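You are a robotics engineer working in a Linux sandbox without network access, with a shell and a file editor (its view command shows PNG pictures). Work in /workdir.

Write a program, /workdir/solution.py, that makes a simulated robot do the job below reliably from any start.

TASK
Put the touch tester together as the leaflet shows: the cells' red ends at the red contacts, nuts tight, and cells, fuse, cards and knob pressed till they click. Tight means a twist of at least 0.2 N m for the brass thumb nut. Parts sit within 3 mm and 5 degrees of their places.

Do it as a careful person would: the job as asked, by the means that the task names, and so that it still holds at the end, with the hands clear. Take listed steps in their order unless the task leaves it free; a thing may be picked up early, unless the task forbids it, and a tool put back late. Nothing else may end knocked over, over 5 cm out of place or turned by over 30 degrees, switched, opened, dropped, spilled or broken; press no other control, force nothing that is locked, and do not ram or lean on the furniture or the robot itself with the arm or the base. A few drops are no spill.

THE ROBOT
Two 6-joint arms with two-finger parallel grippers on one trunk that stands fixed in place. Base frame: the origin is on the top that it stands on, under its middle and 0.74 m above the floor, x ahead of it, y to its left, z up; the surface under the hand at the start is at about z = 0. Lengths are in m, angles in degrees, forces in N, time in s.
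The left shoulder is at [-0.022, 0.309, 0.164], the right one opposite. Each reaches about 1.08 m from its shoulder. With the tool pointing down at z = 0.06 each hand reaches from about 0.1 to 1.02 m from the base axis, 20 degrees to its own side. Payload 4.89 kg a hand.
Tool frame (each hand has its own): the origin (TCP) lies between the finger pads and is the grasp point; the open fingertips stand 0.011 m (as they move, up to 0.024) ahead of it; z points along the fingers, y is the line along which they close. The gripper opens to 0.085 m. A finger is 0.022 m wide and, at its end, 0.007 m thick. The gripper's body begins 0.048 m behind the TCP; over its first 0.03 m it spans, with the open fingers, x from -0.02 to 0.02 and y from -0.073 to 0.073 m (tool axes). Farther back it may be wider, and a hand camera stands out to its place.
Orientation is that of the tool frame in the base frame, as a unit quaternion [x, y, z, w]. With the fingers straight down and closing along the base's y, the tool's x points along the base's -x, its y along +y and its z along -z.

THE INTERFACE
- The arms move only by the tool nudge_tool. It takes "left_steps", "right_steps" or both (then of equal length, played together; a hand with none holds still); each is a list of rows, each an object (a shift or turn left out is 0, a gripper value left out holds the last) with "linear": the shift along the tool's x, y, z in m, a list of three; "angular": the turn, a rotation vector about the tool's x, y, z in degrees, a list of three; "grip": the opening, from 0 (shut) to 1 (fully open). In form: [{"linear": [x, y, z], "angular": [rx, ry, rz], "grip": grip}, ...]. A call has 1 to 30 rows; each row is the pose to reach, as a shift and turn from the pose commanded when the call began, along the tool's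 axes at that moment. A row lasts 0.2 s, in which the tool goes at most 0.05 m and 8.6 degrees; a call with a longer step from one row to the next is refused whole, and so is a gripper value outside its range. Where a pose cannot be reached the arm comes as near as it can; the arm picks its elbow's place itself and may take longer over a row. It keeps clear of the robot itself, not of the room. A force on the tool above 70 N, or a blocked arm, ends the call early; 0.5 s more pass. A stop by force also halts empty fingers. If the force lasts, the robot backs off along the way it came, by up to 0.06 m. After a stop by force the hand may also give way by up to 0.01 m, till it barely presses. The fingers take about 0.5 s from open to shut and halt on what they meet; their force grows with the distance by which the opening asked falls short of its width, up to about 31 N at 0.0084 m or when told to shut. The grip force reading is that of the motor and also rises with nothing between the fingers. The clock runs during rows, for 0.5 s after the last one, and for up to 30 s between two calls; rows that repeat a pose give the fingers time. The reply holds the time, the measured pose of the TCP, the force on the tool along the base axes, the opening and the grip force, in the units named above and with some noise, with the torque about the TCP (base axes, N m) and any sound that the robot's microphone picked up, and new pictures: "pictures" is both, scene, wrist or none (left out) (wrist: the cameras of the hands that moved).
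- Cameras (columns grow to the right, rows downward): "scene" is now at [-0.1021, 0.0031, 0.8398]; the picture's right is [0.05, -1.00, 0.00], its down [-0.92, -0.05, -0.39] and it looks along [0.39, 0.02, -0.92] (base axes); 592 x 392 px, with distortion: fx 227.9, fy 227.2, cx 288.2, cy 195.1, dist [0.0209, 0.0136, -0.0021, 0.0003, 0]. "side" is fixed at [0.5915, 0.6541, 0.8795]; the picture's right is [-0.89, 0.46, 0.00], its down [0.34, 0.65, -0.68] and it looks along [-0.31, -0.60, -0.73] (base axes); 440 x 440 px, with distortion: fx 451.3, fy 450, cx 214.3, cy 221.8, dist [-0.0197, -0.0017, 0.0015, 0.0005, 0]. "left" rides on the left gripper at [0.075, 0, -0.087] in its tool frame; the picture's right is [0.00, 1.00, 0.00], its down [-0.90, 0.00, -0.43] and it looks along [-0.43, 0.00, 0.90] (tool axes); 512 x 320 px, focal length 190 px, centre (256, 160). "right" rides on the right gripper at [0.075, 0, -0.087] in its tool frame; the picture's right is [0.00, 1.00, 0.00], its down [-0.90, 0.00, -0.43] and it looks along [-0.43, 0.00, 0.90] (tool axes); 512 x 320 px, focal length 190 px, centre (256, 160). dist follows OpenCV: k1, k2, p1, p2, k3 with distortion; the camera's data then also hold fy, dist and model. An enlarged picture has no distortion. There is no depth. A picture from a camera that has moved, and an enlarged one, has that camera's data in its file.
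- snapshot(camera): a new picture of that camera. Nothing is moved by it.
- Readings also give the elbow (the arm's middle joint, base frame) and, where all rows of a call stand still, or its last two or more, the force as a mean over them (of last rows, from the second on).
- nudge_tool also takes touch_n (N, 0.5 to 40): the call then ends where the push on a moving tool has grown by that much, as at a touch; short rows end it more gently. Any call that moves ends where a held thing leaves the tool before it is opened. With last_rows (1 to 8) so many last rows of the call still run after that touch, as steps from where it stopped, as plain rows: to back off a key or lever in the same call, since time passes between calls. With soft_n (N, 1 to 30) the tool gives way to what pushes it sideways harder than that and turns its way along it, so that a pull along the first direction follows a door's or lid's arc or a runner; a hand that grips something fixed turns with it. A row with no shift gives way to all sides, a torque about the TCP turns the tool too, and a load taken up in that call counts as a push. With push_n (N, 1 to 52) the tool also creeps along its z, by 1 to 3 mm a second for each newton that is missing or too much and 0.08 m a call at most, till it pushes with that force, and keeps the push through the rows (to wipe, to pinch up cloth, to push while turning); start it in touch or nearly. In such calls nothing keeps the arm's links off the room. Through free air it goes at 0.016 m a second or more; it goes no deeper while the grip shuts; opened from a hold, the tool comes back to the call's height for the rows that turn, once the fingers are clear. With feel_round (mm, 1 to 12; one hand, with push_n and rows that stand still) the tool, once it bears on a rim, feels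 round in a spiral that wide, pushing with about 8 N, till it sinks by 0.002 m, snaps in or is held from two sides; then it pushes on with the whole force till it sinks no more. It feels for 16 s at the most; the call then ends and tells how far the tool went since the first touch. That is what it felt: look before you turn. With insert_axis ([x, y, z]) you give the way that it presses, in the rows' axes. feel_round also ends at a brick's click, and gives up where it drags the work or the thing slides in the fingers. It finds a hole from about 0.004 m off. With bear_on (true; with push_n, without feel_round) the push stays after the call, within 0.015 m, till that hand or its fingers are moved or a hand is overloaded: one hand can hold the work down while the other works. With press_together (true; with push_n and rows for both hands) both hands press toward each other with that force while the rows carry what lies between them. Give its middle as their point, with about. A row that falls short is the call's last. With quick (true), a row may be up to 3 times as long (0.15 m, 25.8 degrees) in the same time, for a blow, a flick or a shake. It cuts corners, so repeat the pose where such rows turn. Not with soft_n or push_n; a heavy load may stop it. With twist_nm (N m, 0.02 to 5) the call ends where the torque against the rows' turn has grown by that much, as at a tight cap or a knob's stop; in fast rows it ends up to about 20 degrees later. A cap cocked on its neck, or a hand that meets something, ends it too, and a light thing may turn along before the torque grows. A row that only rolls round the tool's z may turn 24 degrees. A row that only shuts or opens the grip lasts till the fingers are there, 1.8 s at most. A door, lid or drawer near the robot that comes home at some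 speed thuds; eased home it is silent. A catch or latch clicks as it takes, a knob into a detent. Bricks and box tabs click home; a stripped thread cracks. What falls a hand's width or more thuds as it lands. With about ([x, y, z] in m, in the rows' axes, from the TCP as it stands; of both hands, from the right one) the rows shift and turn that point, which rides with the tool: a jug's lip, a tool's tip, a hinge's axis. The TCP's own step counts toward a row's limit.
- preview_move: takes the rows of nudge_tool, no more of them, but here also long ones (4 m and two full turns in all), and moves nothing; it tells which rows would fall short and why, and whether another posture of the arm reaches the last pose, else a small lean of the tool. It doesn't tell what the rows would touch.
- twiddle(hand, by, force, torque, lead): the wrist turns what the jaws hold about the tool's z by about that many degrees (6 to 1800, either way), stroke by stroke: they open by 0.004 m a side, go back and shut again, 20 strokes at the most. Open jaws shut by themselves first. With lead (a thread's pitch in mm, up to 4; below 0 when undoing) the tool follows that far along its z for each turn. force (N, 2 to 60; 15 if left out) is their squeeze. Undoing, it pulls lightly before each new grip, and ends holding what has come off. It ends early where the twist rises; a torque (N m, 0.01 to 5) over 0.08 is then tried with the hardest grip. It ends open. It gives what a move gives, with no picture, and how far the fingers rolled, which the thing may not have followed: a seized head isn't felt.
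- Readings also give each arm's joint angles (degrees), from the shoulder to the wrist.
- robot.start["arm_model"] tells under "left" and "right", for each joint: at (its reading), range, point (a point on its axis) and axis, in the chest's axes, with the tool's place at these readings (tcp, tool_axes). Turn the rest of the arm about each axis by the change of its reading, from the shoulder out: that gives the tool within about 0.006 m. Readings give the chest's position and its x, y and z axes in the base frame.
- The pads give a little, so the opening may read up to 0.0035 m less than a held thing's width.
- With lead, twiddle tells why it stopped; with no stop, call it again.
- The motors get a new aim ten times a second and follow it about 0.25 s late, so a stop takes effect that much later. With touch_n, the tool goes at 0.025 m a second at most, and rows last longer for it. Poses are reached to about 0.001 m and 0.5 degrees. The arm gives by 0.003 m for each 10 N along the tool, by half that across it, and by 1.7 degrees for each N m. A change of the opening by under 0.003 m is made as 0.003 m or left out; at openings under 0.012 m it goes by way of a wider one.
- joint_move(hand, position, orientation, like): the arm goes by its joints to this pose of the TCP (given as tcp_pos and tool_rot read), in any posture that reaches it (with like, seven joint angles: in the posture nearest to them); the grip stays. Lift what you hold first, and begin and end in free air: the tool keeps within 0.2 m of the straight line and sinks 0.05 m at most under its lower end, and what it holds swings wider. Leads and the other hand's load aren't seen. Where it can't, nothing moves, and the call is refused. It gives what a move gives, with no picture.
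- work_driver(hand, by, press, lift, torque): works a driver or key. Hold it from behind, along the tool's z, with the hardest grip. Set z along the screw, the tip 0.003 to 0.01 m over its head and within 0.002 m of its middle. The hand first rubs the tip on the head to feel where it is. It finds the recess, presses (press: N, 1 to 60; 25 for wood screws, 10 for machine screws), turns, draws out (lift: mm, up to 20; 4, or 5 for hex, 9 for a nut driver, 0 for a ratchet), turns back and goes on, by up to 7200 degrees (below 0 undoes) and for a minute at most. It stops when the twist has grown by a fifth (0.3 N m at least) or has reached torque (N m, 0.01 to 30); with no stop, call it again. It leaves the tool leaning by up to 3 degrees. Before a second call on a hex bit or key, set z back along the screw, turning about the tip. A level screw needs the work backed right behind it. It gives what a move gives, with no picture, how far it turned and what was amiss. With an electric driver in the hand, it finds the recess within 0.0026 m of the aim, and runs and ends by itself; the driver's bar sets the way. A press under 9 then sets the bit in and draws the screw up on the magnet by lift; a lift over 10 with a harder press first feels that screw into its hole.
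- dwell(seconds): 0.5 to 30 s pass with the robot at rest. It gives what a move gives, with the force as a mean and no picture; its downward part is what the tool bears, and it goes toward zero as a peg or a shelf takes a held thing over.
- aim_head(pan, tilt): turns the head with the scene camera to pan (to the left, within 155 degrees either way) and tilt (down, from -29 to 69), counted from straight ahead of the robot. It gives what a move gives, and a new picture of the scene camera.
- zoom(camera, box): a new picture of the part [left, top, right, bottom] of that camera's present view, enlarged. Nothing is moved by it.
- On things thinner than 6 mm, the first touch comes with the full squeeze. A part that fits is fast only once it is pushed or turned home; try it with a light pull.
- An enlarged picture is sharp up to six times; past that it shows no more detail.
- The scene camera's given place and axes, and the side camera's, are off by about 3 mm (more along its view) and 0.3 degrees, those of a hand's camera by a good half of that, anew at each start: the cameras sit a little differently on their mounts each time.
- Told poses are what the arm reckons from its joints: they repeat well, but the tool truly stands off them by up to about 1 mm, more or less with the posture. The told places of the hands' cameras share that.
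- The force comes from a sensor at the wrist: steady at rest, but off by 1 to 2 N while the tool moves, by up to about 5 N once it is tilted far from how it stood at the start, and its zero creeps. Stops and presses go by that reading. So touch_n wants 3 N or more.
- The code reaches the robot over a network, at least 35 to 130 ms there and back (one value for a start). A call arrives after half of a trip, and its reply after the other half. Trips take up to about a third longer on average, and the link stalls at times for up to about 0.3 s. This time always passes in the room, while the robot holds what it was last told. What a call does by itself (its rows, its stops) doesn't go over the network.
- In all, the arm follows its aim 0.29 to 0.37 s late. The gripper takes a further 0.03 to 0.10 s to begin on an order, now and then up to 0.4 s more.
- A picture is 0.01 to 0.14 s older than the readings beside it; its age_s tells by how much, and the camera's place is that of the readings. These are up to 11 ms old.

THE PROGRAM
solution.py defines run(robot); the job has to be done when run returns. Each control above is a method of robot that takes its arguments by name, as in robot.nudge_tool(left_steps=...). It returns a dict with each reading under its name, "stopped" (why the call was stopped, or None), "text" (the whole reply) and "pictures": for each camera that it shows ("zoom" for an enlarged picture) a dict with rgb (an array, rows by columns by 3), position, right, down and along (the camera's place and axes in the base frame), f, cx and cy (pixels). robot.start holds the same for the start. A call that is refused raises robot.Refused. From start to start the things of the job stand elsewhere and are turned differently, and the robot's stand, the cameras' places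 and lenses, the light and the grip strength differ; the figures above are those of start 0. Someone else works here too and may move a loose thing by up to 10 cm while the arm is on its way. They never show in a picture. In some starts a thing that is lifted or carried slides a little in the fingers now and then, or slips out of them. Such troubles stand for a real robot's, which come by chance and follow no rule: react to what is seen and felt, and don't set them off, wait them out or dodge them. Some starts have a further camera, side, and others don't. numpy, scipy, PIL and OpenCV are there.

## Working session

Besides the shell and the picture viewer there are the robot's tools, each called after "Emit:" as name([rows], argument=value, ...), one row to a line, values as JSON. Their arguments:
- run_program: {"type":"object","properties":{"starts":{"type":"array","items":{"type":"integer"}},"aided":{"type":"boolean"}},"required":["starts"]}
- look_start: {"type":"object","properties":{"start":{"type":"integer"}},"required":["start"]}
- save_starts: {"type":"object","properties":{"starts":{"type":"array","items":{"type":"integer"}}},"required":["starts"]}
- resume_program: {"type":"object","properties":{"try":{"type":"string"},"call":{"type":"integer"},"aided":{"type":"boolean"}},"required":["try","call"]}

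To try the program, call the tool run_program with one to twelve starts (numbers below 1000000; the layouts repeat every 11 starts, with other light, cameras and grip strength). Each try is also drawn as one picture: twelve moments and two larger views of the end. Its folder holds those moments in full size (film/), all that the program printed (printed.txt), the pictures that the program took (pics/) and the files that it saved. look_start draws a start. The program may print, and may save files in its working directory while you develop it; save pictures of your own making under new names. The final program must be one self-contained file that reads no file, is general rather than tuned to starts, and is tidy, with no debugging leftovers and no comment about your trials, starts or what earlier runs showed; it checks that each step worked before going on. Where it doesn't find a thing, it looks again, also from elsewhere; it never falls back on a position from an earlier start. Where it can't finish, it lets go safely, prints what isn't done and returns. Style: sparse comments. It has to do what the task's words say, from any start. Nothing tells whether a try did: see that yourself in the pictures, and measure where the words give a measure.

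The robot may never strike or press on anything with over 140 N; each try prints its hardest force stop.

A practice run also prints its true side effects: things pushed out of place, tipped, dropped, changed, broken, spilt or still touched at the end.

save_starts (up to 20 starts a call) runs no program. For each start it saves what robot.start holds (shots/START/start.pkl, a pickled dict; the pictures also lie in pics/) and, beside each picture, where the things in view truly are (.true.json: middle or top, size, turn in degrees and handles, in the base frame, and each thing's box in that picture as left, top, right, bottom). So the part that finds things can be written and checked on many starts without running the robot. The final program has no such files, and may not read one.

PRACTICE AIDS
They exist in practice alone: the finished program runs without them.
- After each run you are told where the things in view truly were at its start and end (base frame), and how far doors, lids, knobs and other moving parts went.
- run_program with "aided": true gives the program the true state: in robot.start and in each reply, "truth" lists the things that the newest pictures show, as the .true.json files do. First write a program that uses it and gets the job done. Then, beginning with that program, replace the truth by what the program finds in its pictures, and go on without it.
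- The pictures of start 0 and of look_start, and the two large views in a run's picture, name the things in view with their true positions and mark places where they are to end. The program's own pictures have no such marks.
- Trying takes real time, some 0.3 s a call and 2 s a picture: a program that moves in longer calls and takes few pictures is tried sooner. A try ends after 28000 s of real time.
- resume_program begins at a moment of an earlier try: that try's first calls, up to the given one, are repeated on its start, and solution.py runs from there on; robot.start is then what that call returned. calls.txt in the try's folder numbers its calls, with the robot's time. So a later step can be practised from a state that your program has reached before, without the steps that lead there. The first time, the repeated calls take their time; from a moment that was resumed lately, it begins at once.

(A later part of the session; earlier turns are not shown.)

```bash
cd /workdir && cat src/b_parts.py src/b_partskinds.py; cat exp/trace.py exp/chance.py exp/drop.py exp/full.py exp/rec.py exp/dev.py
```

```text
# ---------------------------------------------------------------- the parts (millimetres)

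STUDS = ((-88, -20), (88, -20))
SLOTS = (-50, -22, 6, 34)
SHAFT = (60, 30)
CELL_BAYS = ((-52, -52), (52, -52))
BOARD_SEAT = at(0, 30, 16)
COVER_SEAT = at(0, 0, 36)
DECK = 39.0


def wedge(profile, span):
    """A prism along y from an outline in x and z."""
    return np.array([(x, y, z) for x, z in profile for y in span], float)


def funnel(x, y, half, slot, mouth, z0, z1, z2):
    """A socket: four walls round a slot with a chamfered mouth."""
    walls = []
    for k in (-1, 1):
        for axis in (0, 1):
            outline = [(slot[axis], z0), (half[axis], z0), (half[axis], z2), (mouth[axis], z2), (slot[axis], z1)]
            span = mouth[1] if axis == 0 else half[0]
            wall = wedge(outline, (-span, span)) * (k, 1, 1)
            walls.append(wall[:, [axis, 1 - axis, 2]] + (x, y, 0))
    return walls


def chassis_walls():
    return [box(-105, 105, -90, -87, 0, 36), box(-105, 105, 87, 90, 0, 36),
            box(-105, -102, -90, 90, 0, 36), box(102, 105, -90, 90, 0, 36)]


def studs():
    return [lathe(x, y, [(3.05, 36.3), (3.05, 49.3), (1.85, 51.3)], 16) for x, y in STUDS]


def chassis_shape():
    solids = chassis_walls() + funnel(0, -52, (5, 12), (1.1, 8), (2.25, 9.15), 8, 16.5, 17.9)
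    smooth = studs()
    for k in (-1, 1):
        solids.append(lathe(88 * k, -20, [(4.85, 8), (4.85, 36.3)], 6))
        solids += [lathe(68 * k, y, [(3.95, 8), (3.95, 16)], 6) for y in (12, 48)]
        smooth.append(lathe(68 * k, 48, [(1.2, 16), (1.2, 21), (0.7, 23)], 8))
    for x, y in CELL_BAYS:
        solids.append(box(x - 32.8, x + 32.8, y - 6.8, y + 6.8, 8, 12))
        contact = wedge([(32.8, 8), (36.2, 8), (36.2, 27), (34.5, 27), (32.8, 24)], (-8, 8))
        clip = wedge([(9.5, 8), (12.55, 8), (12.55, 23.75), (10.65, 23.75), (9.5, 22.5)], (20, 30))[:, [1, 0, 2]]
        solids += [contact * (k, 1, 1) + (x, y, 0) for k in (-1, 1)]
        solids += [clip * (k, j, 1) + (x, y, 0) for k in (-1, 1) for j in (-1, 1)]
    return Shape(solids, smooth=smooth, hiding=[box(-105, 105, -90, 90, 0, 8)])


def board_shape():
    solids = [box(-75, 75, -25, 25, 0, 1.7)]
    marks = [ring(68 * k, 18, 2.27, 1.7) for k in (-1, 1)]
    marks += [rect(-58, 50, y - 0.4, y + 0.4, 1.7) for y in (-22.27, -20.54, 20.54, 22.27)]
    for x in SLOTS:
        solids += funnel(x, 0, (4.55, 19.05), (1.1, 15.4), (2.34, 16.55), 1.7, 10.5, 11.7)
    smooth = [rounded(53, 67, -7, 7, 0.7, 13.6, 0.8), lathe(60, 0, [(2.95, 13.6), (2.95, 34.2), (1.9, 35.8)], 16)]
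    return Shape(solids, marks, smooth)


def cover_pieces():
    marks = [ring(x, y, 3.37, 3.1) for x, y in STUDS] + [ring(*SHAFT, 4.5, 3.1), rect(-62, 46, 49.1, 77, 3.1)]
    for x in SLOTS:
        marks += [rect(x - 1.8, x + 1.8, 13.9, 46.1, 3.1), rect(x - 9.2, x + 9.2, 51.9, 74.2, 3.1)]
    handle = [rounded(-31.8, 31.8, -35.8, -24.2, 17, 28, 3)]
    handle += [rounded(x - 4, x + 4, -36, -24, 0, 18, 1.5) for x in (-28, 28)]
    return [box(-105, 105, -90, 90, 0, 3.1)], marks, handle


def cell_piece(start, end):
    return lathe(0, 0, [(9.03, start), (9.03, end)], 32)[:, [2, 0, 1]]


def fuse_blades():
    blade = np.vstack([rect(-t, t, -w, w, z) for t, w, z in ((0.4, 2.8, 7.7), (0.4, 2.8, 1.1), (0.12, 2.35, 0))])
    return [blade + (0, y, 0) for y in (-4.73, 4.73)]


def card_blade(foot):
    return box(-0.85, 0.85, -15, 15, foot, 26.5)


def pin_end(r, foot, shoulder, top):
    return Shape(smooth=[lathe(0, 0, [(r, foot), (r, shoulder), (1.88, top)], 16)], marks=[ring(0, 0, 1.88, top, 16)])


def knurl(r, z):
    return ring(0, 0, 1, z, 48) * np.array([(r, r, 1), (r - 0.63, r - 0.63, 1)] * 24)


FUSE_BODY = rounded(-2.3, 2.3, -9.5, 9.5, 7.65, 19.85, 1)
CARD_HEAD = rounded(-4.05, 4.05, -15, 15, 26, 42, 1.9)
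NUT_DISC = lathe(0, 0, [(12.4, 5), (12.4, 13.2), (11.7, 14)], 24, 7.5)
KNOB_BODY = lathe(0, 0, [(10.87, 0), (10.87, 14.5), (9.4, 16)], 32)
CHASSIS = chassis_shape()
BOARD = board_shape()
COVER = Shape(*cover_pieces())
CELL = Shape([cell_piece(-32.5, 20.9), cell_piece(20.9, 31.7)])
FUSE = Shape(fuse_blades(), smooth=[FUSE_BODY])
CARD_TAG, CARD_CONTACTS = rect(-1.82, 1.82, -11, 11, 42.05), rect(-12.9, 12.9, 1.1, 7, 0.87)[:, [2, 0, 1]]
CARD = Shape([card_blade(0)], [CARD_TAG, CARD_CONTACTS, CARD_CONTACTS * (-1, -1, 1)], [CARD_HEAD])
STANDING_CARD = Shape([card_blade(14)], [CARD_TAG], [CARD_HEAD])
NUT = Shape(marks=[ring(0, 0, 3.3, 14, 32), knurl(12.33, 14), knurl(13.06, 13.2), knurl(13.06, 5),
                   *[mark[::-1] for mark in (ring(0, 0, 3.3, 0, 32), ring(0, 0, 7, 0), knurl(13.06, 5), knurl(13.06, 13.2))]],
            hiding=[NUT_DISC, lathe(0, 0, [(7, 0), (7, 7)])])
KNOB = Shape(smooth=[KNOB_BODY], marks=[ring(0, 0, 7.2, 16.05, 32)])
PIN_ENDS = {"knob": pin_end(2.95, -3, 9.2, 10.8), "nut": pin_end(3.05, 0, 10.3, 12.3)}
LEAFLET = Shape(hiding=[wedge([(-96.5, 0), (96.5, 0), (0, 265)], (-210, 210))[:, [1, 0, 2]]])
LEAFLET_SCREEN = Shape(hiding=[wedge([(-101, 0), (101, 0), (-10, 275), (10, 275)], (-218, 218))[:, [1, 0, 2]]])
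CARTONS = Shape(hiding=[box(-6, 400, -1000, 1000, 0, 110)])


# ---------------------------------------------------------------- the gripper

def tip(width):
    """How far the fingertips stand ahead of the TCP at an opening, in millimetres."""
    return math.sqrt(57.4 ** 2 - (width / 2 - 5.5) ** 2) - 32.7


def finger_shape(width):
    outline = [(11, 37.4), (11, 4.5), (9.68, 1.32), (6.5, 0)]
    pieces = [[(k * x, y, -z) for k in (-1, 1) for y in span for x, z in outline] for span in ((0, 1.56), (1.56, 6.6))]
    pieces.append([(x, y, -z) for x in (-7, 7) for y, z in ((6.6, 6.4), (11.55, 6.4), (13.55, 11.4), (13.55, 30), (6.6, 30))])
    return Shape([(np.array(p) + (0, width / 2, tip(width))) * (1, k, 1) for p in pieces for k in (-1, 1)])


def gripper_shape(width):
    y, z = width / 2, tip(width)
    pieces = [box(-11, 11, y - 0.3, y + 6.8, z - 38, z), box(-7.5, 7.5, y, y + 14, z - 38, z - 6),
              np.vstack([box(-20, 20, y - 1, y + 16, z - 50, z - 35), box(-20, 20, 3, 24, -70, -60)]),
              np.vstack([box(-14, 14, y + 8, y + 33, z - 52, z - 35), box(-14, 14, 45, 73, -78, -55)])]
    return Shape(hiding=[p * (1, k, 1) for p in pieces for k in (-1, 1)] + [box(-38, 38, -42, 42, -140, -62)])


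def gripper_balls(width):
    """Spheres (centres in the tool frame, radii) that stand for the hand; the first 14 are the fingers' ends."""
    y, z = width / 2, tip(width)
    pads = [(x, y + 3.3, z - 3.5, 3.6) for x in (-8, 0, 8)] + [(x, y + 3.3, z - 14, 3.6) for x in (-7.5, 7.5)]
    links = [(0, y + 7.5, z - 13, 7), (0, y + 7.5, z - 26, 8), (7, y + 8, z - 45, 13), (-7, y + 8, z - 45, 13),
             (0, y + 22, z - 47, 14), (0, (y + 80) / 2, (z - 107) / 2, 15), (0, 57, -62, 17)]
    balls = [(a, k * b, c, r) for group in (pads, links) for a, b, c, r in group for k in (-1, 1)]
    balls += [(0, 0, -68, 24), (0, 0, -95, 42), (0, 0, -130, 42), (80, 0, -98, 27), (55, 0, -125, 20)]
    balls = np.array(balls) * MM
    return balls[:, :3], balls[:, 3]


# ---------------------------------------------------------------- how the parts look

GREY, MAT, RED, ORANGE, YELLOW, GREEN, BLUE, PURPLE, WHITE, EXPECTED = (1 << k for k in range(10))
ANY = 1023
CARD_COLOURS = {"red": RED, "blue": BLUE, "yellow": YELLOW, "white": WHITE}


def grid(xs, ys, zs):
    return np.array(list(itertools.product(xs, ys, zs)), float)


class Kind:
    """A part's shape and looks. `patches` are (colours, possible middles, least and greatest area) of what gives it
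    away, `probes` are (colours, points) that must show so, `rests` are the ways it usually lies, and after a fall
    it may be tipped by up to `topple`. `core` is (colours, solid) of its main piece, `coat` lists those of all
    pieces from the bottom up, `standing` is what shows of it in a slot, and `axis` the line that it is round about.
    `face` is a probe that shows only from some sides: (colours, points, those sides, the colours from elsewhere)."""

    def __init__(self, name, shape, patches, probes, rests=(np.eye(4),), yaws=range(0, 360, 10), lifts=(0, 7, 14),
                 slack=(15, 15, 8, 8, 8, 15), tries=1, core=None, coat=None, standing=None, axis=None, phases=(0,),
                 face=None, topple=180):
        self.name, self.shape, self.rests, self.yaws, self.slack, self.tries = name, shape, rests, yaws, slack, tries
        self.patches = [(colours, np.array(middles) * MM, area) for colours, middles, area in patches]
        self.lifts = np.array(lifts) * MM
        self.core = core and (core[0], Shape(smooth=[core[1]]))
        self.coat = [(colours, solid * MM) for colours, solid in coat or [core]]
        self.standing, self.axis, self.phases, self.face = standing or shape, axis, phases, face
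        probes = probes + [face[:2]] if face else probes
        self.probes = np.vstack([points for _, points in probes]) * MM
        self.colours = np.concatenate([[colours] * len(points) for colours, points in probes])
        self.weights = np.concatenate([[1 / len(probes) / len(points)] * len(points) for _, points in probes])
        self.reach = np.linalg.norm(shape.points - shape.middle, axis=1).max()
        corners = shape.points[ConvexHull(shape.points).vertices]
        corners = np.unique(corners[np.argmax(corners @ grid(*[(-1, 0.01, 1)] * 3).T, axis=0)], axis=0)
        sides = [np.linspace(a, b, 6)[1:-1] for a, b in shape.points[shape.ends]
                 if np.linalg.norm(a - b) > 0.12 and a[2] == 0]
        self.hull = np.vstack([corners, *sides])
        if axis is None:
            tips = np.degrees(np.arccos(np.linspace(1, math.cos(math.radians(topple)), 70)))
            attitudes = [rot(EY * a) @ rot(EZ * 137.5 * k) for k, a in enumerate(tips)]
        else:
            attitudes = [rot(EY * a) @ frame(axis, EY).T for a in range(0, 181, 15)]
        self.tumbles = [self.grounded(R) for R in attitudes + [T[:3, :3] for T in rests]]

    def grounded(self, R):
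        """The pose in which it touches the table in an attitude."""
        return pose(-EZ * (self.shape.points @ R[2]).min(), R)

    def looks(self, view, poses):
        """The colours that the probes should have in a picture, for each of some poses."""
        colours = np.tile(self.colours, (len(poses), 1))
        if self.face:
            _, points, sides, otherwise = self.face
            toward = np.einsum("ij,ijk->ik", view.eye - poses[:, :3, 3], poses[:, :3, :3])
            colours[(toward @ np.transpose(sides)).max(1) < 0.35 * np.linalg.norm(toward, axis=1), -len(points):] = otherwise
        return colours


def outline(x, y, z):
    sides = np.linspace(-0.85, 0.85, 5)
    return np.vstack([grid(sides * x, (-y, y), [z]), grid((-x, x), sides * y, [z])])


def leaning(height, half, degrees):
    return [at(z=height + half * abs(math.sin(math.radians(a))), R=rot(EY * a)) for a in degrees]


SIDEWAYS, EDGEWAYS, HEADLONG = rot(EY * 90), rot(EX * 90), rot(EX * 180)
KINDS = {kind.name: kind for kind in [
    Kind("cover", COVER, [(RED, [(SLOTS[0], 63, 3)], (150, 900)), (BLUE, [(SLOTS[1], 63, 3)], (150, 900))],
         [(colour, grid((x - 5, x + 5), (57, 69), [3])) for x, colour in zip(SLOTS, CARD_COLOURS.values())]
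         + [(WHITE, outline(99, 84, 3)), (ANY - WHITE, outline(111, 96, 3))],
         yaws=range(0, 360, 4), lifts=(0, 18, 36), topple=30,
         coat=[(WHITE, box(-105, 105, -90, 90, 0, 3)), (GREY, rect(-62, 46, 49, 77, 3)), (GREY, box(-32, 32, -36, -24, 3, 28)),
               *[(colour, rect(x - 9, x + 9, 52, 74, 3)) for x, colour in zip(SLOTS, CARD_COLOURS.values())]]),
    Kind("chassis", CHASSIS, [(RED, [(34.5 + x, y, 23) for x, y in CELL_BAYS], (18, 900))],
         [(RED, grid([34.5 + x for x, _ in CELL_BAYS], (-56, -48), [25])), (ANY - MAT, outline(99, 84, 30)),
          (ANY - MAT, outline(99, 84, 2)), (MAT, outline(122, 107, 20))],
         yaws=range(0, 360, 4), lifts=[0], slack=(15, 15, 1, 0.2, 0.2, 15), tries=2,
         coat=[(GREY | WHITE, box(-105, 105, -90, 90, 0, 36)),
               *[(RED, box(x + 32, x + 37, y - 8, y + 8, 8, 27)) for x, y in CELL_BAYS]]),
    Kind("board", BOARD, [(BLUE, [(60, 0, 9)], (70, 700))],
         [(BLUE, grid((55, 65), (-5, 5), [9])), (GREEN, grid((-70, -64), (-10, 0, 10), [1.7])),
          (GREEN | YELLOW, grid((-60, -36, -8, 20, 48, 70), (-20, 20), [1.7])), (GREY, grid(SLOTS, (-12, 0, 12), [9]))],
         leaning(0, 75, (0, -8, 8)), range(0, 360, 4), topple=65,
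         coat=[(GREEN | YELLOW | GREY | WHITE, box(-75, 75, -25, 25, 0, 12)), (BLUE, box(53, 67, -7, 7, 2, 14))]),
    *[Kind(name + " card", CARD, [(colour, [(0, 0, 23), (0, 0, 35), (0, 0, 41)], (90, 2000))]
           + [(YELLOW, [(0, 0, 4)], (70, 300))] * (colour == WHITE),
           [(colour, grid((-2.9, 2.9), (-13, -6, 6, 13), (39, 41))), (colour, grid([0], (-12, 0, 12), (20, 29, 35))),
            (ANY - colour, grid([0], (-24, 24), [38]))],
           [at(z=5), at(z=4.05, R=SIDEWAYS), at(z=42, R=HEADLONG), at(z=15, R=EDGEWAYS)], tries=2,
           core=(colour, CARD_HEAD), coat=[(colour, np.vstack([CARD_HEAD, card_blade(0)]))], standing=STANDING_CARD,
           face=(YELLOW | ORANGE | GREY, grid([0], np.linspace(-12, 12, 12), [4]), (EX, -EX), ANY))
      for name, colour in CARD_COLOURS.items()],
    Kind("cell", CELL, [(PURPLE, [(-6, 0, 0)], (350, 1700))],
         [(PURPLE, grid((-28, -15, 0, 15), (-4, 4), (-4, 4))), (RED, grid([26], (-4, 4), (-4, 4)))],
         leaning(9, 32, (0, -10, 10)), core=(PURPLE | RED, cell_piece(-32.5, 31.7)), axis=EX),
    Kind("nut", NUT, [(YELLOW, [(0, 0, 11)], (200, 1100))],
         [(YELLOW, ring(0, 0, 9.5, 11, 8)), (ANY - YELLOW, ring(0, 0, 21, 8, 8))],
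         [at(), at(z=14, R=HEADLONG), at(z=13, R=EDGEWAYS)], range(0, 360, 15), slack=(15, 15, 6, 5, 5, 15), tries=2,
         core=(YELLOW, lathe(0, 0, [(12.5, 5), (12.5, 14)])), axis=EZ, phases=(0, 5, -5)),
    Kind("knob", KNOB, [(WHITE, [(0, 0, 16)], (60, 330)), (GREY, [(0, 0, 8)], (180, 900))],
         [(GREY, ring(0, 0, 9.3, 14, 8)), (GREY, ring(0, 0, 9.3, 8, 8, 22)), (ANY - GREY, ring(0, 0, 21, 8, 8))],
         [at(), at(z=16, R=HEADLONG), at(z=10.9, R=EDGEWAYS)], range(0, 360, 15), slack=(15, 15, 6, 5, 5, 15), tries=2,
         core=(GREY, KNOB_BODY), axis=EZ, face=(WHITE, ring(0, 0, 3.5, 16, 6), [EZ], GREY)),
    Kind("fuse", FUSE, [(ORANGE, [(0, 0, 13.7)], (45, 420))],
         [(ORANGE, grid([0], (-7.5, -3, 3, 7.5), (10, 17.5))), (GREY | WHITE, grid([0], (-4.7, 4.7), [4])),
          (ANY - ORANGE, grid((-16, 16), (-16, 16), (-2, 30)))],
         [at(z=2.3, R=SIDEWAYS), at(z=19.85, R=HEADLONG), at(z=9.5, R=EDGEWAYS), at(z=10, R=rot(EY * 115)),
          at(z=0, R=rot(EY * 65))], slack=(15, 15, 8, 15, 15, 15), tries=2, core=(ORANGE, FUSE_BODY))]}

def rel(arm, goal): return '%s F %s' % (((arm.T[:3, 3] - goal[:3, 3]) * 1000).round(1), np.round(arm.force, 1))
def wrap(cls, name, after):
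    f = getattr(cls, name)
    def g(self, *a, **k):
        pre = self.face().T.copy() if name == 'register' else None
        r = f(self, *a, **k); s = after(self, r, *a, **({'pre': pre} if pre is not None else {}))
        if s: print(s)
        return r
    setattr(cls, name, g)
def err(b, t):
    c = [np.array(x[0]) for x in tr(b, t.kind.name)]
    return min(((t.middle * 1000 - x).round(1) for x in c), key=np.linalg.norm) if c else '?'
def _sink(self, r, goal, h): self.goal = goal
wrap(Arm, 'sink', _sink)
wrap(Job, 'inspect', lambda b, r, t, arm, *a: f' [{b.spy.n}] inspect {t.kind.name} {arm.name} {r} {ps(t.T)} err {err(b, t)}')
wrap(Job, 'search', lambda b, r, kind, *a: f' [{b.spy.n}] search {kind.name} {(apply(r, kind.shape.middle) * 1000).round()} up {r[2, :3].round(2)} true {tr(b, kind.name)}')
def _gauge(b, r, arm):
    t = arm.load[0]; t.T = arm.T @ arm.load[1]; c = apply(arm.load[1], arm.grasp.centre) - apply(inv(arm.grasp.T), arm.grasp.centre)
    return f' [{b.spy.n}] gauge {r:.2f} slide {(c * 1000).round(1)} {rotvec((arm.load[1] @ arm.grasp.T)[:3, :3]).round(1)} err {err(b, t)}'
wrap(Job, 'gauge', _gauge)
wrap(Job, 'take', lambda b, r, arm, t, grip, way: f' [{b.spy.n}] took {arm.name} w{grip.width}/{arm.width:.1f} lean {lean(way.T):.0f} c{way.cost:.0f}')
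wrap(Job, 'lay_down', lambda b, r, arm, w: f' [{b.spy.n}] laid down at {(arm.T[:2, 3] * 1000).round()}')
wrap(Job, 'pass_on', lambda b, r, arm, g: f' [{b.spy.n}] passed w{arm.other.width:.1f}')
wrap(Job, 'register', lambda b, r, v, pre: gap(pre, b.face().T)[0] > 0.0009 and f' [{b.spy.n}] unit moved {ps(inv(pre) @ b.face().T)}')
wrap(Job, 'insert', lambda b, r, arm, place: f' [{b.spy.n}] insert {r} touch {arm.touch} end {rel(arm, arm.goal)} {arm.sounds}')
wrap(Job, 'press', lambda b, r, t: f' [{b.spy.n}] pressed {b.worker.name} h {b.height * 1000:.1f} clicked {t.clicked}')
wrap(Job, 'observe', lambda b, r, t, v: f' [{b.spy.n}] observe {r is not None and ps(r)}')
def state(robot, path):
    b = load_state(Job, robot, path); b.chassis = [t for t in b.room.things if t.kind.name == 'chassis'][0]
    for t in b.room.things:
        if t.seat is not None: t.seat = min((s for n, s in STEPS if n == t.kind.name), key=lambda s: np.abs(s - t.seat).sum())
    return b
def steps(b, ks):
    for k in ks:
        print('##', k, STEPS[k][0]); b.install(*STEPS[k]); save_state(b, 's%d' % (k + 1))

_line = Arm.line
def line(self, goal, *a, **k):
    r = _line(self, goal, *a, **k)
    if k.get('touch_n') and hasattr(self, 'goal'): self.touch = rel(self, self.goal)
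    return r
Arm.line = line
wrap(Job, 'aim_at', lambda b, r, arm, way, seat: r is not seat and f' [{b.spy.n}] pin at {ps(inv(seat) @ r)}')
_rec = Job.recover
def recover(b):
    _rec(b); print('   (touch', [getattr(a, 'touch', '') for a in b.arms], 'w', [round(a.width, 1) for a in b.arms], ')')
Job.recover = recover
SALT=1; CHANCE=dict(board=1,cell=1,fuse=1,cover=1,nut=1,card=0.6,knob=1)

DROPS = dict(rng=None, left=None, done=collections.Counter())
_close = Job.close_on
def close_on(self, arm, thing, grip):
    _close(self, arm, thing, grip); name = thing.kind.name.split()[-1]; step = len(self.pending)
    if DROPS['rng'] is None: DROPS['rng'] = np.random.default_rng(int(np.asarray(self.spy.start['pictures']['scene']['rgb']).sum()) + SALT)
    r = DROPS['rng']; DROPS['left'] = None
    if DROPS['done'][step] < 1 and r.random() < CHANCE.get(name, 0): DROPS['left'] = int(r.integers(8, 44)); DROPS['name'] = name; DROPS['step'] = step
    else: DROPS['done'][step] += 1
Job.close_on = close_on
_play = Arm.play
def play(self, poses, width=None, **o):
    if not self.load or DROPS['left'] is None or o or width is not None: return _play(self, poses, width, **o)
    k = DROPS['left']
    if k >= len(poses) or k > 26: DROPS['left'] = max(0, k - len(poses)); return _play(self, poses, width, **o)
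    DROPS['left'] = None; DROPS['done'][DROPS['step']] += 1
    part = (list(poses) + [poses[-1]] * 2)[:k + 2]; rows = self.rows(part)
    for row in rows[k:]: row['grip'] = min(1, (self.width + 9) / 85)
    self.call('nudge_tool', **{self.name + '_steps': rows}); self.aim = part[-1].copy()
    print('FORCED DROP', DROPS['name'], (self.T[:3, 3] * 1000).round()); self.fingers(0)
    return 'forced drop'
Arm.play = play
_install0 = Job.install
def install(self, name, seat):
    try: _install0(self, name, seat)
    except Impasse as x:
        print('Stopped SKIP', name, x, tr(self, name)); DROPS.setdefault('failed', []).append(name); save_state(self, 'f%d' % len(self.pending))
        self.last_seen.pop(name, None)
        for t in self.room.things:
            if t.kind.name == name and t.seat is None: t.doubts += 5 * (t.doubts != 0)
        if name in ('board', 'cover'): raise
Job.install = install

_run = run; _init = Job.__init__; _install = Job.install
def __init__(self, robot): _init(self, robot); self.spy = robot; Job.me = self
Job.__init__ = __init__
def install(self, name, seat):
    k = len(STEPS) - len(self.pending); print('##', k, name); _install(self, name, seat); save_state(self, 's%d' % (k + 1))
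Job.install = install
def run(robot):
    import io, contextlib, traceback
    spy = Spy(robot); spy.echo = True; t0 = time.time()
    class Log:
        f = open('log.txt', 'w'); short = []
        def write(s, x):
            s.f.write(x); s.f.flush()
            if x.startswith(('Trying', 'Stopped', 'In leaving')): s.short.append(x[:110])
        def flush(s): pass
    with contextlib.redirect_stdout(Log()):
        try: _run(spy)
        except Exception: print('Stopped CRASH ' + traceback.format_exc()[-90:]); print(traceback.format_exc())
    pickle.dump(EVENTS, open('events.pkl', 'wb'))
    print('left', len(Job.me.pending), 'setbacks', len(Log.short), 'real', round(time.time() - t0), [x[:60] for x in Log.short if x.startswith('Stopped')])

import sys
EVENTS = []; DEPTH = [0]
def tagged(f, name):
    def g(w):
        s = f(w); s.tag = (name, w); return s
    return g
gripper_shape, finger_shape = tagged(gripper_shape, 'gripper_shape'), tagged(finger_shape, 'finger_shape')
for _k, _v in list(globals().items()):
    if isinstance(_v, Shape): _v.tag = _k
for _k, _v in KINDS.items():
    if not hasattr(_v.standing, 'tag'): _v.standing.tag = 'KINDS["%s"].standing' % _k
for _k, _v in PIN_ENDS.items(): _v.tag = 'PIN_ENDS["%s"]' % _k
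_picture = Arm.picture
def picture(self, *boxes):
    v = _picture(self, *boxes); n = self.robot.n
    v.calls, v.arm, v.width = list(range(n - len(boxes) + 1, n + 1)), self, self.width; return v
Arm.picture = picture
def pack(x):
    if isinstance(x, View): return dict(view=x.calls, T=x.T, tool=x.tool, bars=x.bars, mat=x.arm.mat, arm=x.arm.name, width=x.width, screens=pack(x.screens))
    if isinstance(x, Shape): return dict(shape=getattr(x, 'tag', None))
    if isinstance(x, Kind): return dict(kind=x.name)
    if isinstance(x, Thing): return dict(thing=x.kind.name, T=x.T.copy(), seat=x.seat)
    if isinstance(x, (list, tuple)): return [pack(y) for y in x]
    if isinstance(x, dict): return {k: pack(y) for k, y in x.items()}
    return None if callable(x) else x
def recorded(f):
    def g(*a, **k):
        DEPTH[0] += 1
        try: r = f(*a, **k)
        finally: DEPTH[0] -= 1
        fr = sys._getframe(1)
        while fr.f_code.co_name.startswith('<'): fr = fr.f_back
        if not DEPTH[0] and fr.f_code.co_name != 'calibrate':
            spy = Job.me.spy
            EVENTS.append(dict(n=spy.n, by=fr.f_code.co_name, f=f.__name__, a=pack(a), k=pack(k), r=r,
                               truth=[(t['name'], t['centre'], t.get('yaw')) for t in getattr(spy, 'truth', [])]))
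        return r
    return g
fit, refine, locate = recorded(fit), recorded(refine), recorded(locate)


import pickle, os, time
class Spy:
    """dev wrapper: counts calls, optional echo"""
    def __init__(self, robot, first=0):
        self.r, self.n, self.echo, self.start, self.Refused, self.last = robot, first, False, robot.start, robot.Refused, robot.start
    def __getattr__(self, name):
        f = getattr(self.r, name)
        def g(**k):
            try: r = f(**k)
            except self.Refused as x:
                print('refused', name, x); raise
            self.n += 1
            if 'truth' in r: self.truth = r['truth']
            if name == 'preview_move':
                if 'every row is in reach' not in r['text']: print('preview:', r['text'][:160].replace('\n', ' '))
            elif name != 'zoom':
                self.last = r
                extra = [l for l in r['text'].split('\n') if not l.startswith(('t:', 'left_', 'right_', 'left joints', 'right joints', 'chest', 'head pan'))]
                extra = [l for l in extra if 'as much as was asked' not in l]
                if extra and (self.echo or r['stopped']): print('  [%d]' % self.n, name, '|', ' / '.join(extra)[:500])
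            return r
        return g
def save_state(b, name):
    st = dict(n=b.spy.n, room=(b.room.mat, b.room.wall, b.room.cartons, b.room.leaflet),
              things=[(t.kind.name, t.T, t.seat) for t in b.room.things],
              arms=[dict(correction=a.correction, mount=a.mount, mat=a.mat, aim=a.aim) for a in b.arms],
              extra={k: v for k, v in vars(b).items() if isinstance(v, (int, float))})
    pickle.dump(st, open(name + '.st', 'wb'))
    print('==', name, b.spy.n)
def load_state(cls, robot, path):
    st = pickle.load(open(path, 'rb')); spy = Spy(robot, st['n'])
    class R: pass
    base = pickle.load(open('/workdir/shots/0/start.pkl', 'rb'))
    spy.start = {**base, **{k: v for k, v in robot.start.items() if k not in ('pictures',)}}
    b = cls(spy); b.spy = spy
    b.room.mat, b.room.wall, b.room.cartons, b.room.leaflet = st['room']; b.room.chart([])
    for n, T, seat in st['things']:
        t = Thing(KINDS[n], T); t.seat = seat; b.room.add(t, [])
    for a, d in zip(b.arms, st['arms']):
        vars(a).update(d)
        if gap(a.aim, a.T)[0] > 0.0015: a.aim = a.T.copy()
    vars(b).update(st['extra'])
    return b
def ps(T): return '%s %s' % ((T[:3, 3] * 1000).round(1), rotvec(T[:3, :3]).round(1))
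TN={'cover':'tester cover','chassis':'touch tester chassis','board':'main board','cell':'cell','nut':'brass thumb nut','knob':'round knob','fuse':'fuse'}
def tr(b, name):
    return [((np.array(t['centre']) * 1000).round(1).tolist(), round(t.get('yaw', 0), 1), t.get('tilt')) for t in getattr(b.spy, 'truth', []) if t['name'] == TN.get(name, name.replace(' card', ' model card'))]
```

```bash
cd /workdir && cat src/d_sight.py
```

```text
# ---------------------------------------------------------------- finding things by colour

HUES = {MAT: (172, 202, 0.17, 0.43), RED: (335, 371, 0.4, 1.1), ORANGE: (11, 35, 0.4, 1.1), YELLOW: (35, 68, 0.33, 1.1),
        GREEN: (95, 160, 0.15, 1.1), BLUE: (210, 245, 0.46, 1.1), PURPLE: (250, 305, 0.3, 1.1)}
MAT_RGB = np.array([75.0, 101.0, 105.0])


def mat_colour(views):
    """How a camera shows the mat, which sets its white balance."""
    pixels = np.vstack([view.rgb[::4, ::4].reshape(-1, 3) for view in views]).astype(np.float32)
    h, s, v = cv2.cvtColor(pixels[None], cv2.COLOR_RGB2HSV)[0].T
    teal = (h > 150) & (h < 210) & (s > 0.14) & (s < 0.45) & (v > 0.6 * np.median(v))
    return np.median(pixels[teal], axis=0) if teal.sum() > 500 else MAT_RGB


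def paint(view, mat):
    """Sorts the pixels into colour classes."""
    rgb = cv2.GaussianBlur((view.rgb * MAT_RGB / mat).astype(np.float32), (0, 0), 0.8)
    h, s, v = cv2.split(cv2.cvtColor(rgb, cv2.COLOR_RGB2HSV))
    labels = np.full(h.shape, GREY, np.uint16)
    for colour, (h0, h1, s0, s1) in HUES.items():
        labels[((h - h0) % 360 < h1 - h0) & (s > s0) & (s < s1) & (v > 26)] = colour
    share = (labels == MAT).astype(np.float32)
    lit, cover = (cv2.GaussianBlur(cv2.resize(a, (64, 40), interpolation=cv2.INTER_AREA), (0, 0), 4)
                  for a in (share * v, share))
    light = cv2.resize((lit + 0.002 * MAT_RGB[2]) / (cover + 0.002), tuple(view.size))
    labels[(labels == MAT) & (v < 0.6 * light)] = GREY
    labels[(labels == GREY) & (s < 0.22) & (v > 1.08 * light)] = WHITE
    labels[(view.rgb[..., :2].min(2) > 240) & (view.rgb[..., 2] < 232)] = YELLOW  # glare on brass
    view.colours = labels
    blank(view)


def blank(view):
    """Labels the pixels by their colours, but for those that show the robot or a screen."""
    pixels = np.stack(np.meshgrid(np.arange(4, view.size[0], 8), np.arange(4, view.size[1], 8)), -1)
    hidden = view.blocked(view.on_level(pixels.reshape(-1, 2), 0.01)).reshape(pixels.shape[:2])
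    view.labels = view.colours * cv2.resize((~hidden).astype(np.uint8), tuple(view.size), interpolation=cv2.INTER_NEAREST)


def expect(view, things):
    """Marks the pixels whose colours are those of known things."""
    coats = np.zeros_like(view.colours)
    for thing in things:
        for colours, solid in thing.kind.coat:
            corners = np.clip(view.project(apply(thing.T, solid)), -9000, 9000).astype(np.int32)
            cv2.fillConvexPoly(coats, cv2.convexHull(corners), colours)
    spare = np.ones((2 * int(3 * MM * view.f / view.eye[2]) + 1,) * 2)
    coats = sum(cv2.dilate(coats & (1 << k), spare) for k in range(9))
    view.colours = np.where(view.colours & coats, view.colours | EXPECTED, view.colours % EXPECTED)
    view.labels = view.colours * (view.labels > 0)


def novel(labels, colours):
    return (labels & colours > 0) & (labels < EXPECTED)


def labels_of(view, pixels):
    x, y = np.moveaxis(np.clip(pixels, 0, view.size - 1).astype(int), -1, 0)
    return view.labels[y, x] * view.inside(pixels)


def labels_at(view, points):
    return labels_of(view, view.project(points))


def steepness(view, point):
    return max(0.0, unit(view.eye - point)[2])


def agreement(views, kind, poses):
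    """How well the colours in the pictures agree with a kind of thing at each of the poses."""
    points = placed(poses, kind.probes)
    hits, seen = np.full(points.shape[:2], 0.01), np.full(points.shape[:2], 0.025)
    for view in views:
        labels, weight = labels_at(view, points), steepness(view, points.mean((0, 1))) ** 4
        if len(poses) == 1:
            labels = labels * ~view.blocked(points[0], -1 * MM)
        hits += weight * (labels & kind.looks(view, poses) > 0)
        seen += weight * (labels > 0)
    return (hits / seen) @ kind.weights


def likeness(views, kind, poses):
    """The agreement, weighed by how well the outline of a small thing follows the edge of its colour."""
    marks = agreement(views, kind, poses)
    if kind.core:
        (colours, solid), ways = kind.coat[0], ring(0, 0, 1, 0, 12)[:, :2]
        best = np.argsort(-marks)[:2500]
        points, hits = placed(poses[best], solid), []
        for view in views:
            pixels = view.project(points)
            rim = np.take_along_axis(pixels, np.argmax(pixels @ ways.T, axis=1)[..., None], axis=1)
            runs = np.roll(rim, -1, axis=1) - rim
            lengths = np.linalg.norm(runs, axis=2, keepdims=True) + 1e-9
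            outward = runs[..., ::-1] * (1, -1) / lengths * MM * view.f / math.dist(view.eye, points[0, 0])
            for part, step in itertools.product((0.2, 0.8), (-2.5, -1, 1, 2.5)):
                labels = labels_of(view, rim + part * runs + step * outward)
                right = np.where(labels > 0, labels & (colours if step < 0 else ANY - colours) > 0, 0.6)
                hits.append(np.average(right, axis=1, weights=lengths[..., 0]))
        marks *= np.bincount(best, np.mean(hits, axis=0), len(marks))
    return marks


def shows(views, kind, T):
    """False if a picture shows other colours where the thing should be."""
    own = kind.colours & MAT == 0
    points = apply(T, kind.probes[own])
    for view in views:
        labels = labels_at(view, points) * ~view.blocked(points, -1 * MM)
        if kind.weights[own] @ ((labels & kind.looks(view, T[None])[0, own] > 0) - 0.45 * (labels > 0)) < -0.03:
            return False
    return True


def at_rest(kind, T):
    """Takes out of a pose the turns that a round thing does not show, and the noise if it lies flat on the mat."""
    middle, R = apply(T, kind.shape.middle), T[:3, :3]
    if kind.axis is not None and abs(R[2] @ kind.axis) < 0.95:
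        side = R.T @ unit(np.cross(EZ, R @ kind.axis))
        R = R @ frame(kind.axis, side) @ frame(kind.axis, EY).T
    k = np.argmax(np.abs(R[2]))
    level = rot(np.degrees(np.cross(R[:, k] * np.sign(R[2, k]), EZ))) @ R
    height = -((kind.shape.points - kind.shape.middle) @ level[2]).min()
    on_mat = abs(middle[2] - height) < 2.2 * MM
    if on_mat and math.acos(min(1, abs(R[2, k]))) < (3.6 if kind.axis is EZ else 1.8) * MM / kind.reach:
        R, middle[2] = level, height
    return pose(middle - R @ kind.shape.middle, R)


def facing(views, point, reach, most=6):
    """The pictures that show the surroundings of a point best."""
    spots = point + np.vstack([ring(0, 0, r * reach, 0, 6) for r in (0.1, 0.5, 0.9)])
    worth = [np.mean(labels_at(view, spots) > 0) * steepness(view, point) ** 3 for view in views]
    return [views[k] for k in np.argsort(worth)[::-1][:most] if worth[k] > 0.12 * max(worth) > 0]


def sites(views, kind, floor, least):
    """Places where one of the kind's telling patches shows that is not part of a known thing,
    each with its sights: (eye, ray, possible middles)."""
    found = []
    for view, (colours, middles, area) in itertools.product(views, kind.patches):
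        gaps = np.ones((1 + int(1.5 * MM * view.f / view.eye[2]),) * 2)
        mask = cv2.morphologyEx(novel(view.colours, colours).astype(np.uint8), cv2.MORPH_CLOSE, gaps)
        _, patch, stats, centres = cv2.connectedComponentsWithStats(mask)
        hidden = np.bincount(patch[view.labels == 0], minlength=len(stats))
        stats[hidden > 0.4 * stats[:, 4], 4] = 0
        stats, pixels = stats[1:], centres[1:] + 0.5
        points = view.on_level(pixels, floor + apply(kind.rests[0], middles[0])[2])
        areas = stats[:, 4] * ((points - view.eye) @ view.T[:3, 2] / view.f / MM) ** 2
        whole = view.inside(stats[:, :2], 1) & view.inside(stats[:, :2] + stats[:, 2:4], 1)
        for k in np.flatnonzero((areas > least * area[0]) & (areas < area[1]) & (stats[:, 4] > 5)):
            worth = steepness(view, points[k]) - 0.3 * (not whole[k])
            found.append((worth, points[k], (view.eye, view.rays(pixels[k]), middles)))
    groups = []
    for worth, point, sight in sorted(found, key=lambda f: -f[0]):
        group = next((g for p, g in groups if np.linalg.norm(p - point) < 0.014), None)
        if group is not None:
            group.append(sight)
        elif worth > 0.35:
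            groups.append((point, [sight]))
    return groups


def guesses(kind, rest, sights, lifts):
    """Poses, for one way of lying, that put a telling patch where it is seen."""
    turned = turns(EZ, kind.yaws) @ rest
    poses = []
    for eye, ray, middles in sights:
        for middle, lift in itertools.product(middles, lifts):
            point = eye + ray * (apply(rest, middle)[2] + lift - eye[2]) / ray[2]
            poses.append(turned.copy())
            poses[-1][:, :3, 3] = point - turned[:, :3, :3] @ middle
    return np.concatenate(poses)


def unlike_best(kind, poses, marks, count):
    """The marks and poses of the best guesses that differ in their attitudes."""
    best = []
    for _ in range(count):
        k = np.argmax(marks)
        best.append((marks[k], poses[k]))
        turn = poses[k, :3, :3].T @ poses[:, :3, :3]
        alike = np.trace(turn, axis1=1, axis2=2) > 2.6 if kind.axis is None else turn @ kind.axis @ kind.axis > 0.85
        marks = np.where(alike, 0, marks)
    return best


def jiggle(views, kind, T, judge, tumbled):
    """Tries small shifts and turns for a better agreement of colours."""
    chance = np.random.default_rng(0)
    middle = apply(T, kind.shape.middle)
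    for scale in (1.0, 1.0, 0.5) if tumbled else (1.0, 0.5):
        steps = chance.normal(0, scale * (1.0 * MM + 0.03 * kind.reach), (300 if tumbled else 120, 6))
        steps *= 1 if tumbled else (1, 1, 0, 0, 0, 1)
        steps[0] = 0
        poses = np.tile(np.eye(4), (len(steps), 1, 1))
        poses[:, :3, :3] = Rotation.from_rotvec(steps[:, 3:] / max(kind.reach, 0.01 if tumbled else 0.02)).as_matrix()
        poses[:, :3, 3] = middle + steps[:, :3]
        poses = poses @ shifted(T, -middle)
        marks = judge(views, kind, poses)
        best = poses[marks >= marks.max() - 0.012]
        T = blend(best) if gap(best[0], best[-1])[1] < 15 else best[0]
    return T


def silhouette(view, colours):
    """The picture reduced to its filled patches of some colours."""
    patches = cv2.findContours(novel(view.labels, colours).astype(np.uint8), cv2.RETR_EXTERNAL, cv2.CHAIN_APPROX_NONE)[0]
    filled = cv2.drawContours(np.zeros(view.rgb.shape, np.uint8), patches, -1, (5, 5, 5), -1)
    plain = copy.copy(view)
    plain.tone = cv2.GaussianBlur(filled.astype(np.float32), (0, 0), 1.0)
    return plain


def refine(views, kind, T, slack, doubt, axes=None, shape=None):
    """Fits a pose that may be off by `doubt`, both directly and by way of the thing's silhouette."""
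    if not views:
        return T, 0.0
    pixel = np.mean([np.linalg.norm(view.eye - apply(T, kind.shape.middle)) / view.f for view in views])
    shape = shape or (kind.standing if T[2, 2] > 0.9 else kind.shape)
    fits = [fit(views, shape, T, slack, np.clip(doubt / pixel, 2.5, 10), axes)]
    if kind.core:
        colours, core = kind.core
        rough = fit([silhouette(view, colours) for view in views], core, T, slack, max(2 * doubt / pixel, 3), axes)[0]
        fits += [fit(views, shape, rough @ flat(EZ * 0, a), slack, np.clip(0.6 * MM / pixel, 2, 5), axes) for a in kind.phases]
    return max(fits, key=lambda f: f[1])


def sighting(views, kind, T):
    """The mark and the fitted pose of a thing that is thought to lie at a pose."""
    near = facing(views, apply(T, kind.shape.middle), kind.reach, 3)
    T, score = refine(near, kind, T, kind.slack, 1.5 * MM + 0.02 * kind.reach)
    borne = -3 * MM - 0.02 * kind.reach < apply(T, kind.hull)[:, 2].min() < 0.055
    return score * agreement(views, kind, T[None])[0] ** 2 * (1 if borne else 0.7), T


def locate(views, kind, known, allowed, count=3, floor=0.0, tumbled=False):
    """Sightings of a kind of thing at places that `allowed` accepts, the best first. It lies in a usual way on or
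    a little above `floor`, or else has tumbled into any attitude."""
    options = []
    for view in views:
        expect(view, known)
    for point, sights in sites(views, kind, floor, 0.4 if tumbled else 1):
        shown = facing(views, point, 1.5 * kind.reach + 0.01 * tumbled, 4) if allowed(point) else []
        best = []
        if shown and tumbled:
            poses = np.concatenate([guesses(kind, rest, sights[:1], np.arange(0, 0.056, 0.005)) for rest in kind.tumbles])
            best = [(mark, T, likeness) for mark, T in unlike_best(kind, poses, likeness(shown, kind, poses), 8)]
        for rest in kind.rests if shown and not tumbled else ():
            poses = guesses(kind, rest, sights[:2], floor + kind.lifts)
            judge = agreement if rest is kind.rests[0] else likeness
            best += [(agreement(shown, kind, T[None])[0], T, judge)
                     for _, T in unlike_best(kind, poses, judge(shown, kind, poses), kind.tries)]
        if best and max(guess[0] for guess in best) > (0.4 if tumbled else 0.55):
            options.append((max(guess[0] for guess in best), best, shown))
    sightings = []
    for top, best, shown in sorted(options, key=lambda o: -o[0])[:count]:
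        fits = [sighting(shown, kind, jiggle(shown, kind, T, judge, tumbled)) for mark, T, judge in best if mark > top - 0.2]
        mark, T = max(fits, key=lambda f: f[0])
        sightings.append((mark * (0.9 if tumbled else 1), T))
    distinct = []
    for mark, T in sorted(sightings, key=lambda s: -s[0]):
        middle, within = apply(T, kind.shape.middle), apply(T, kind.probes[kind.colours & MAT == 0])
        if all(np.linalg.norm(middle - apply(U, kind.shape.middle)) > 0.014 for _, U in distinct) and \
                all(np.mean(thing.distance(within) < -1 * MM) < 0.25 for thing in known):
            distinct.append((mark, T))
    return distinct


# ---------------------------------------------------------------- the room

class Thing:
    """A part at a pose. `doubts` counts the vain tries to grip it, and is below zero if it has gone astray.
    `misses` counts those that met nothing; `bumps` are the fingers' ends where they met something beside it."""

    def __init__(self, kind, T):
        self.kind, self.T = kind, T
        self.seat, self.clicked, self.doubts, self.misses, self.bumps = None, False, 0, 0, []

    def bounds(self, spare):
        return self.middle + np.vstack([np.eye(3), -np.eye(3)]) * (0.75 * self.kind.reach + spare)

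    @property
    def middle(self):
        return apply(self.T, self.kind.shape.middle)

    def distance(self, points):
        gaps = np.linalg.norm(points - self.middle, axis=1) - self.kind.reach
        near = gaps < 0.08
        if near.any():
            gaps[near] = np.maximum(gaps[near], self.kind.shape.distance(apply(inv(self.T), points[near])))
        return gaps


class Room:
    """The bench as far as it is known: walls, cartons, leaflet, parts, and the low rests that are not mat."""
    CELL, CORNER, COUNT = 0.003, np.array([-0.15, -0.9]), (300, 600)
    RESTS, TABLE = "rests", "table"

    def __init__(self):
        self.things, self.feet = [], []
        self.wall, self.cartons, self.leaflet = -0.69, 0.47, None
        self.mat, self.footprints = np.zeros(self.COUNT, bool), {}
        self.bare = np.zeros(self.COUNT, np.float32)
        self.spots = np.pad(np.stack(np.indices(self.COUNT), -1) * self.CELL + self.CORNER, ((0, 0), (0, 0), (0, 1)))

    def read(self, chart, points):
        cells = np.rint((np.asarray(points)[..., :2] - self.CORNER) / self.CELL).astype(int)
        return chart[tuple(np.moveaxis(np.clip(cells, 0, np.array(self.COUNT) - 1), -1, 0))]

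    def distance(self, points, skip=()):
        x, y, z = points.T
        gaps = [y - self.wall, self.cartons + 0.2 - x, np.maximum(self.cartons - 0.008 - x, z - 0.108)]
        gaps += [np.maximum(np.hypot(x - a, y - b) - COLLAR, np.abs(z - 0.057) - 0.022) for a, b, _ in self.feet]
        if self.TABLE not in skip:
            gaps.append(z)
        if self.leaflet is None:
            gaps.append(np.maximum(0.38 - x, z - 0.27))
        else:
            gaps.append(LEAFLET.distance(apply(inv(self.leaflet), points)) - 0.002)
        if self.RESTS not in skip:
            gaps.append(self.from_rests(points))
        low, high = points.min(0) - 0.05, points.max(0) + 0.05
        near = [t for t in self.things if np.all(np.abs(t.middle - np.clip(t.middle, low, high)) < t.kind.reach)]
        return np.min(gaps + [thing.distance(points) for thing in near if thing not in skip], axis=0)

    def from_rests(self, points):
        return np.maximum(self.read(self.bare, points), points[:, 2] - 0.017)

    def chart(self, views):
        """Notes where the pictures show the mat."""
        for view in views:
            steep = view.eye[2] > 0.5 * np.linalg.norm(self.spots - view.eye, axis=-1)
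            seen = np.zeros(self.COUNT, np.uint8)
            seen[steep] = labels_at(view, self.spots[steep]) == MAT
            self.mat |= cv2.morphologyEx(seen, cv2.MORPH_OPEN, np.ones((2, 2))) > 0
        self.bare = self.measure(np.any([self.mat, *self.footprints.values()], axis=0))

    def under(self, thing, spare):
        corners = (apply(thing.T, thing.kind.shape.points)[:, :2] - self.CORNER) / self.CELL
        under = np.zeros(self.COUNT, np.uint8)
        cv2.fillConvexPoly(under, cv2.convexHull(np.rint(corners[:, ::-1]).astype(np.int32)), 1)
        return cv2.dilate(under, np.ones((2 * spare + 1,) * 2)) > 0

    def add(self, thing, views=()):
        """Takes note of a thing; what hides the mat under it is no rest to beware of."""
        if thing not in self.things:
            self.things.append(thing)
        self.footprints[thing] = self.under(thing, 1 if views else 2)
        self.chart(views)

    def remove(self, thing, lifted=False):
        self.things.remove(thing)
        footprint = self.footprints.pop(thing, False)
        if lifted and apply(thing.T, thing.kind.hull)[:, 2].min() < 1 * MM and np.abs(thing.T[2, :3]).max() > 0.9999:
            self.mat |= footprint
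        self.chart([])

    def measure(self, free):
        """Signed distances from what is not free, specks aside."""
        solid = cv2.morphologyEx((~free).astype(np.uint8), cv2.MORPH_OPEN, np.ones((5, 5)))
        inside, outside = (cv2.distanceTransform(a, cv2.DIST_L2, 5) for a in (solid, 1 - solid))
        return (outside - inside) * self.CELL

    def vacant(self, thing):
        """A chart of how much room there is to lay a thing down."""
        free = self.mat & ~np.any([self.under(other, 2) for other in self.things if other is not thing], axis=0)
        return self.measure(free)

    def outline(self):
        """Finds the side wall, the leaflet and the row of cartons from the edges of the mat."""
        xs, ys = self.spots[:, 0, 0], self.spots[0, :, 1]
        share = self.mat[(xs > 0.15) & (xs < 0.45)].mean(0)
        self.wall = min(-0.69, ys[np.argmax(share > 0.45)] - 0.21)
        along = np.linspace(-200, 200, 11)
        inner = np.vstack([grid(along, (-90, -70, -30), [0]), grid((-204, 204), (-85, -70, -55), [0])]) * MM
        outer = np.vstack([grid(along, [-103], [0]), grid((-217, 217), (-95, -85, -75), [0])]) * MM
        middles = grid(np.arange(0.45, 0.68, 0.005), np.arange(-0.35, 0.35, 0.005), [0])
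        best = 0.0
        for yaw in np.arange(-120, -60, 1.5):
            hidden, shown = (self.read(self.mat, middles[:, None] + apply(flat((0, 0, 0), yaw), points)).mean(1)
                             for points in (inner, outer))
            marks = shown * (1 - hidden)
            if marks.max() > max(best, 0.55):
                best, self.leaflet = marks.max(), flat(middles[marks >= marks.max() - 0.01].mean(0), yaw)
        if self.leaflet is not None:
            beside = (np.abs(ys - self.leaflet[1, 3]) > 0.25) & (share > 0.45)
            share = self.mat[:, beside].mean(1)
            self.cartons = xs[np.argmax((xs > 0.44) & (share < 0.72))] - 0.003

    def backdrop(self):
        """Screens for the printed things at the back, whose pictures must not be taken for parts."""
        if self.leaflet is None:
            return []
        return [(CARTONS, pose(EX * self.cartons)), (LEAFLET_SCREEN, self.leaflet)]

    def from_backdrop(self, point):
        leaflet = 1.0 if self.leaflet is None else LEAFLET.distance(apply(inv(self.leaflet), [point * (1, 1, 0)]))[0]
        return min(self.cartons - point[0], leaflet - 0.01)

    def open(self, point):
        """Whether a loose part could lie at a point."""
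        return self.from_backdrop(point) > 0 and self.read(self.bare, point) > -0.11

    def credible(self, sightings):
        """The sightings that are good enough, the best first, with less trust in those right by the backdrop."""
        marked = [(mark * (1 if self.from_backdrop(T[:3, 3]) > 0.025 else 0.5), T) for mark, T in sightings if mark > 0.15]
        return sorted(marked, key=lambda m: -m[0])
```

```bash
cd /workdir && grep -n -A14 "## 9 yellow" runs/032_start51/log.txt | cut -c1-220; sed -n '/^ *100[0-9]/,/^ *1030/p' runs/032_start51/calls.txt | cut -c1-260 | head -40; ls runs/032_start51
```

```text
203:## 9 yellow card
204- [994] inspect yellow card right True [373.9 -44.6   3.3] [ 1.8 -1.8 89.6] err [-0.  -0.4 -1.7]
205- [1007] took left w8.1/8.2 lean 2 c5
206-  [1012] nudge_tool | heard: thud
207-FORCED DROP card [280. 120. 132.]
208-Trying again: the left arm was stopped on its way: forced drop.
209-   (touch ['[ 0.7 -0.8 -0.2] F [-0.4  0.   0.3]', '[ 0.3 -0.2 -0.2] F [0.1 0.3 0.6]'] w [0.0, 27.9] )
210- [1027] search yellow card [291. 161.  65.] up [ 0.04 -0.01  1.  ] true [([291.0, 160.0, 65.0], -76.0, 2)]
211- [1033] inspect yellow card left True [290.9 162.3  43. ] [  1.3   1.3 -76. ] err [-0.   1.7 -1. ]
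212- [1042] took left w8.1/8.2 lean 2 c4
213- [1052] gauge 0.76 slide [ 0.2  0.  -1.2] [ 0.  -0.3 -0.1] err [ 0.4  0.4 -0.3]
214-  [1056] nudge_tool | heard: snap
215- [1056] insert True touch [ 0.4 -0.1 -0.9] F [ 2.2  0.8 11.2] end [ 0.4 -0.1 -0.9] F [ 2.2  0.8 11.2] heard: snap
216- [1069] pressed left h -0.8 clicked True
217-== s10 1069
1000 1759.7 s nudge_tool
1001 1760.8 s nudge_tool
1002 1761.0 s zoom
1003 1762.4 s nudge_tool
1004 1763.7 s nudge_tool
1005 1766.4 s nudge_tool
1006 1768.1 s nudge_tool
1007 1770.2 s nudge_tool
1008 1770.5 s preview_move
1009 1773.4 s nudge_tool
1010 1773.5 s zoom
1011 1773.7 s preview_move
1012 1774.8 s nudge_tool
1013 1776.5 s nudge_tool
1014 1777.7 s dwell
1015 1778.8 s dwell
1016 1779.0 s preview_move
1017 1780.5 s nudge_tool
1018 1780.7 s zoom
1019 1780.8 s zoom
1020 1780.9 s zoom
1021 1781.1 s zoom
1022 1781.4 s preview_move
1023 1785.4 s nudge_tool
1024 1785.5 s zoom
1025 1785.7 s zoom
1026 1785.8 s zoom
1027 1786.0 s zoom
1028 1792.2 s preview_move
1029 1793.5 s nudge_tool
1030 1793.6 s zoom
calls.txt
events.pkl
f5.st
film
film.png
log.txt
pics
printed.txt
s1.st
s10.st
s11.st
s12.st
s2.st
s3.st
s4.st
s5.st
s6.st
s7.st
s8.st
s9.st
solution.py
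```

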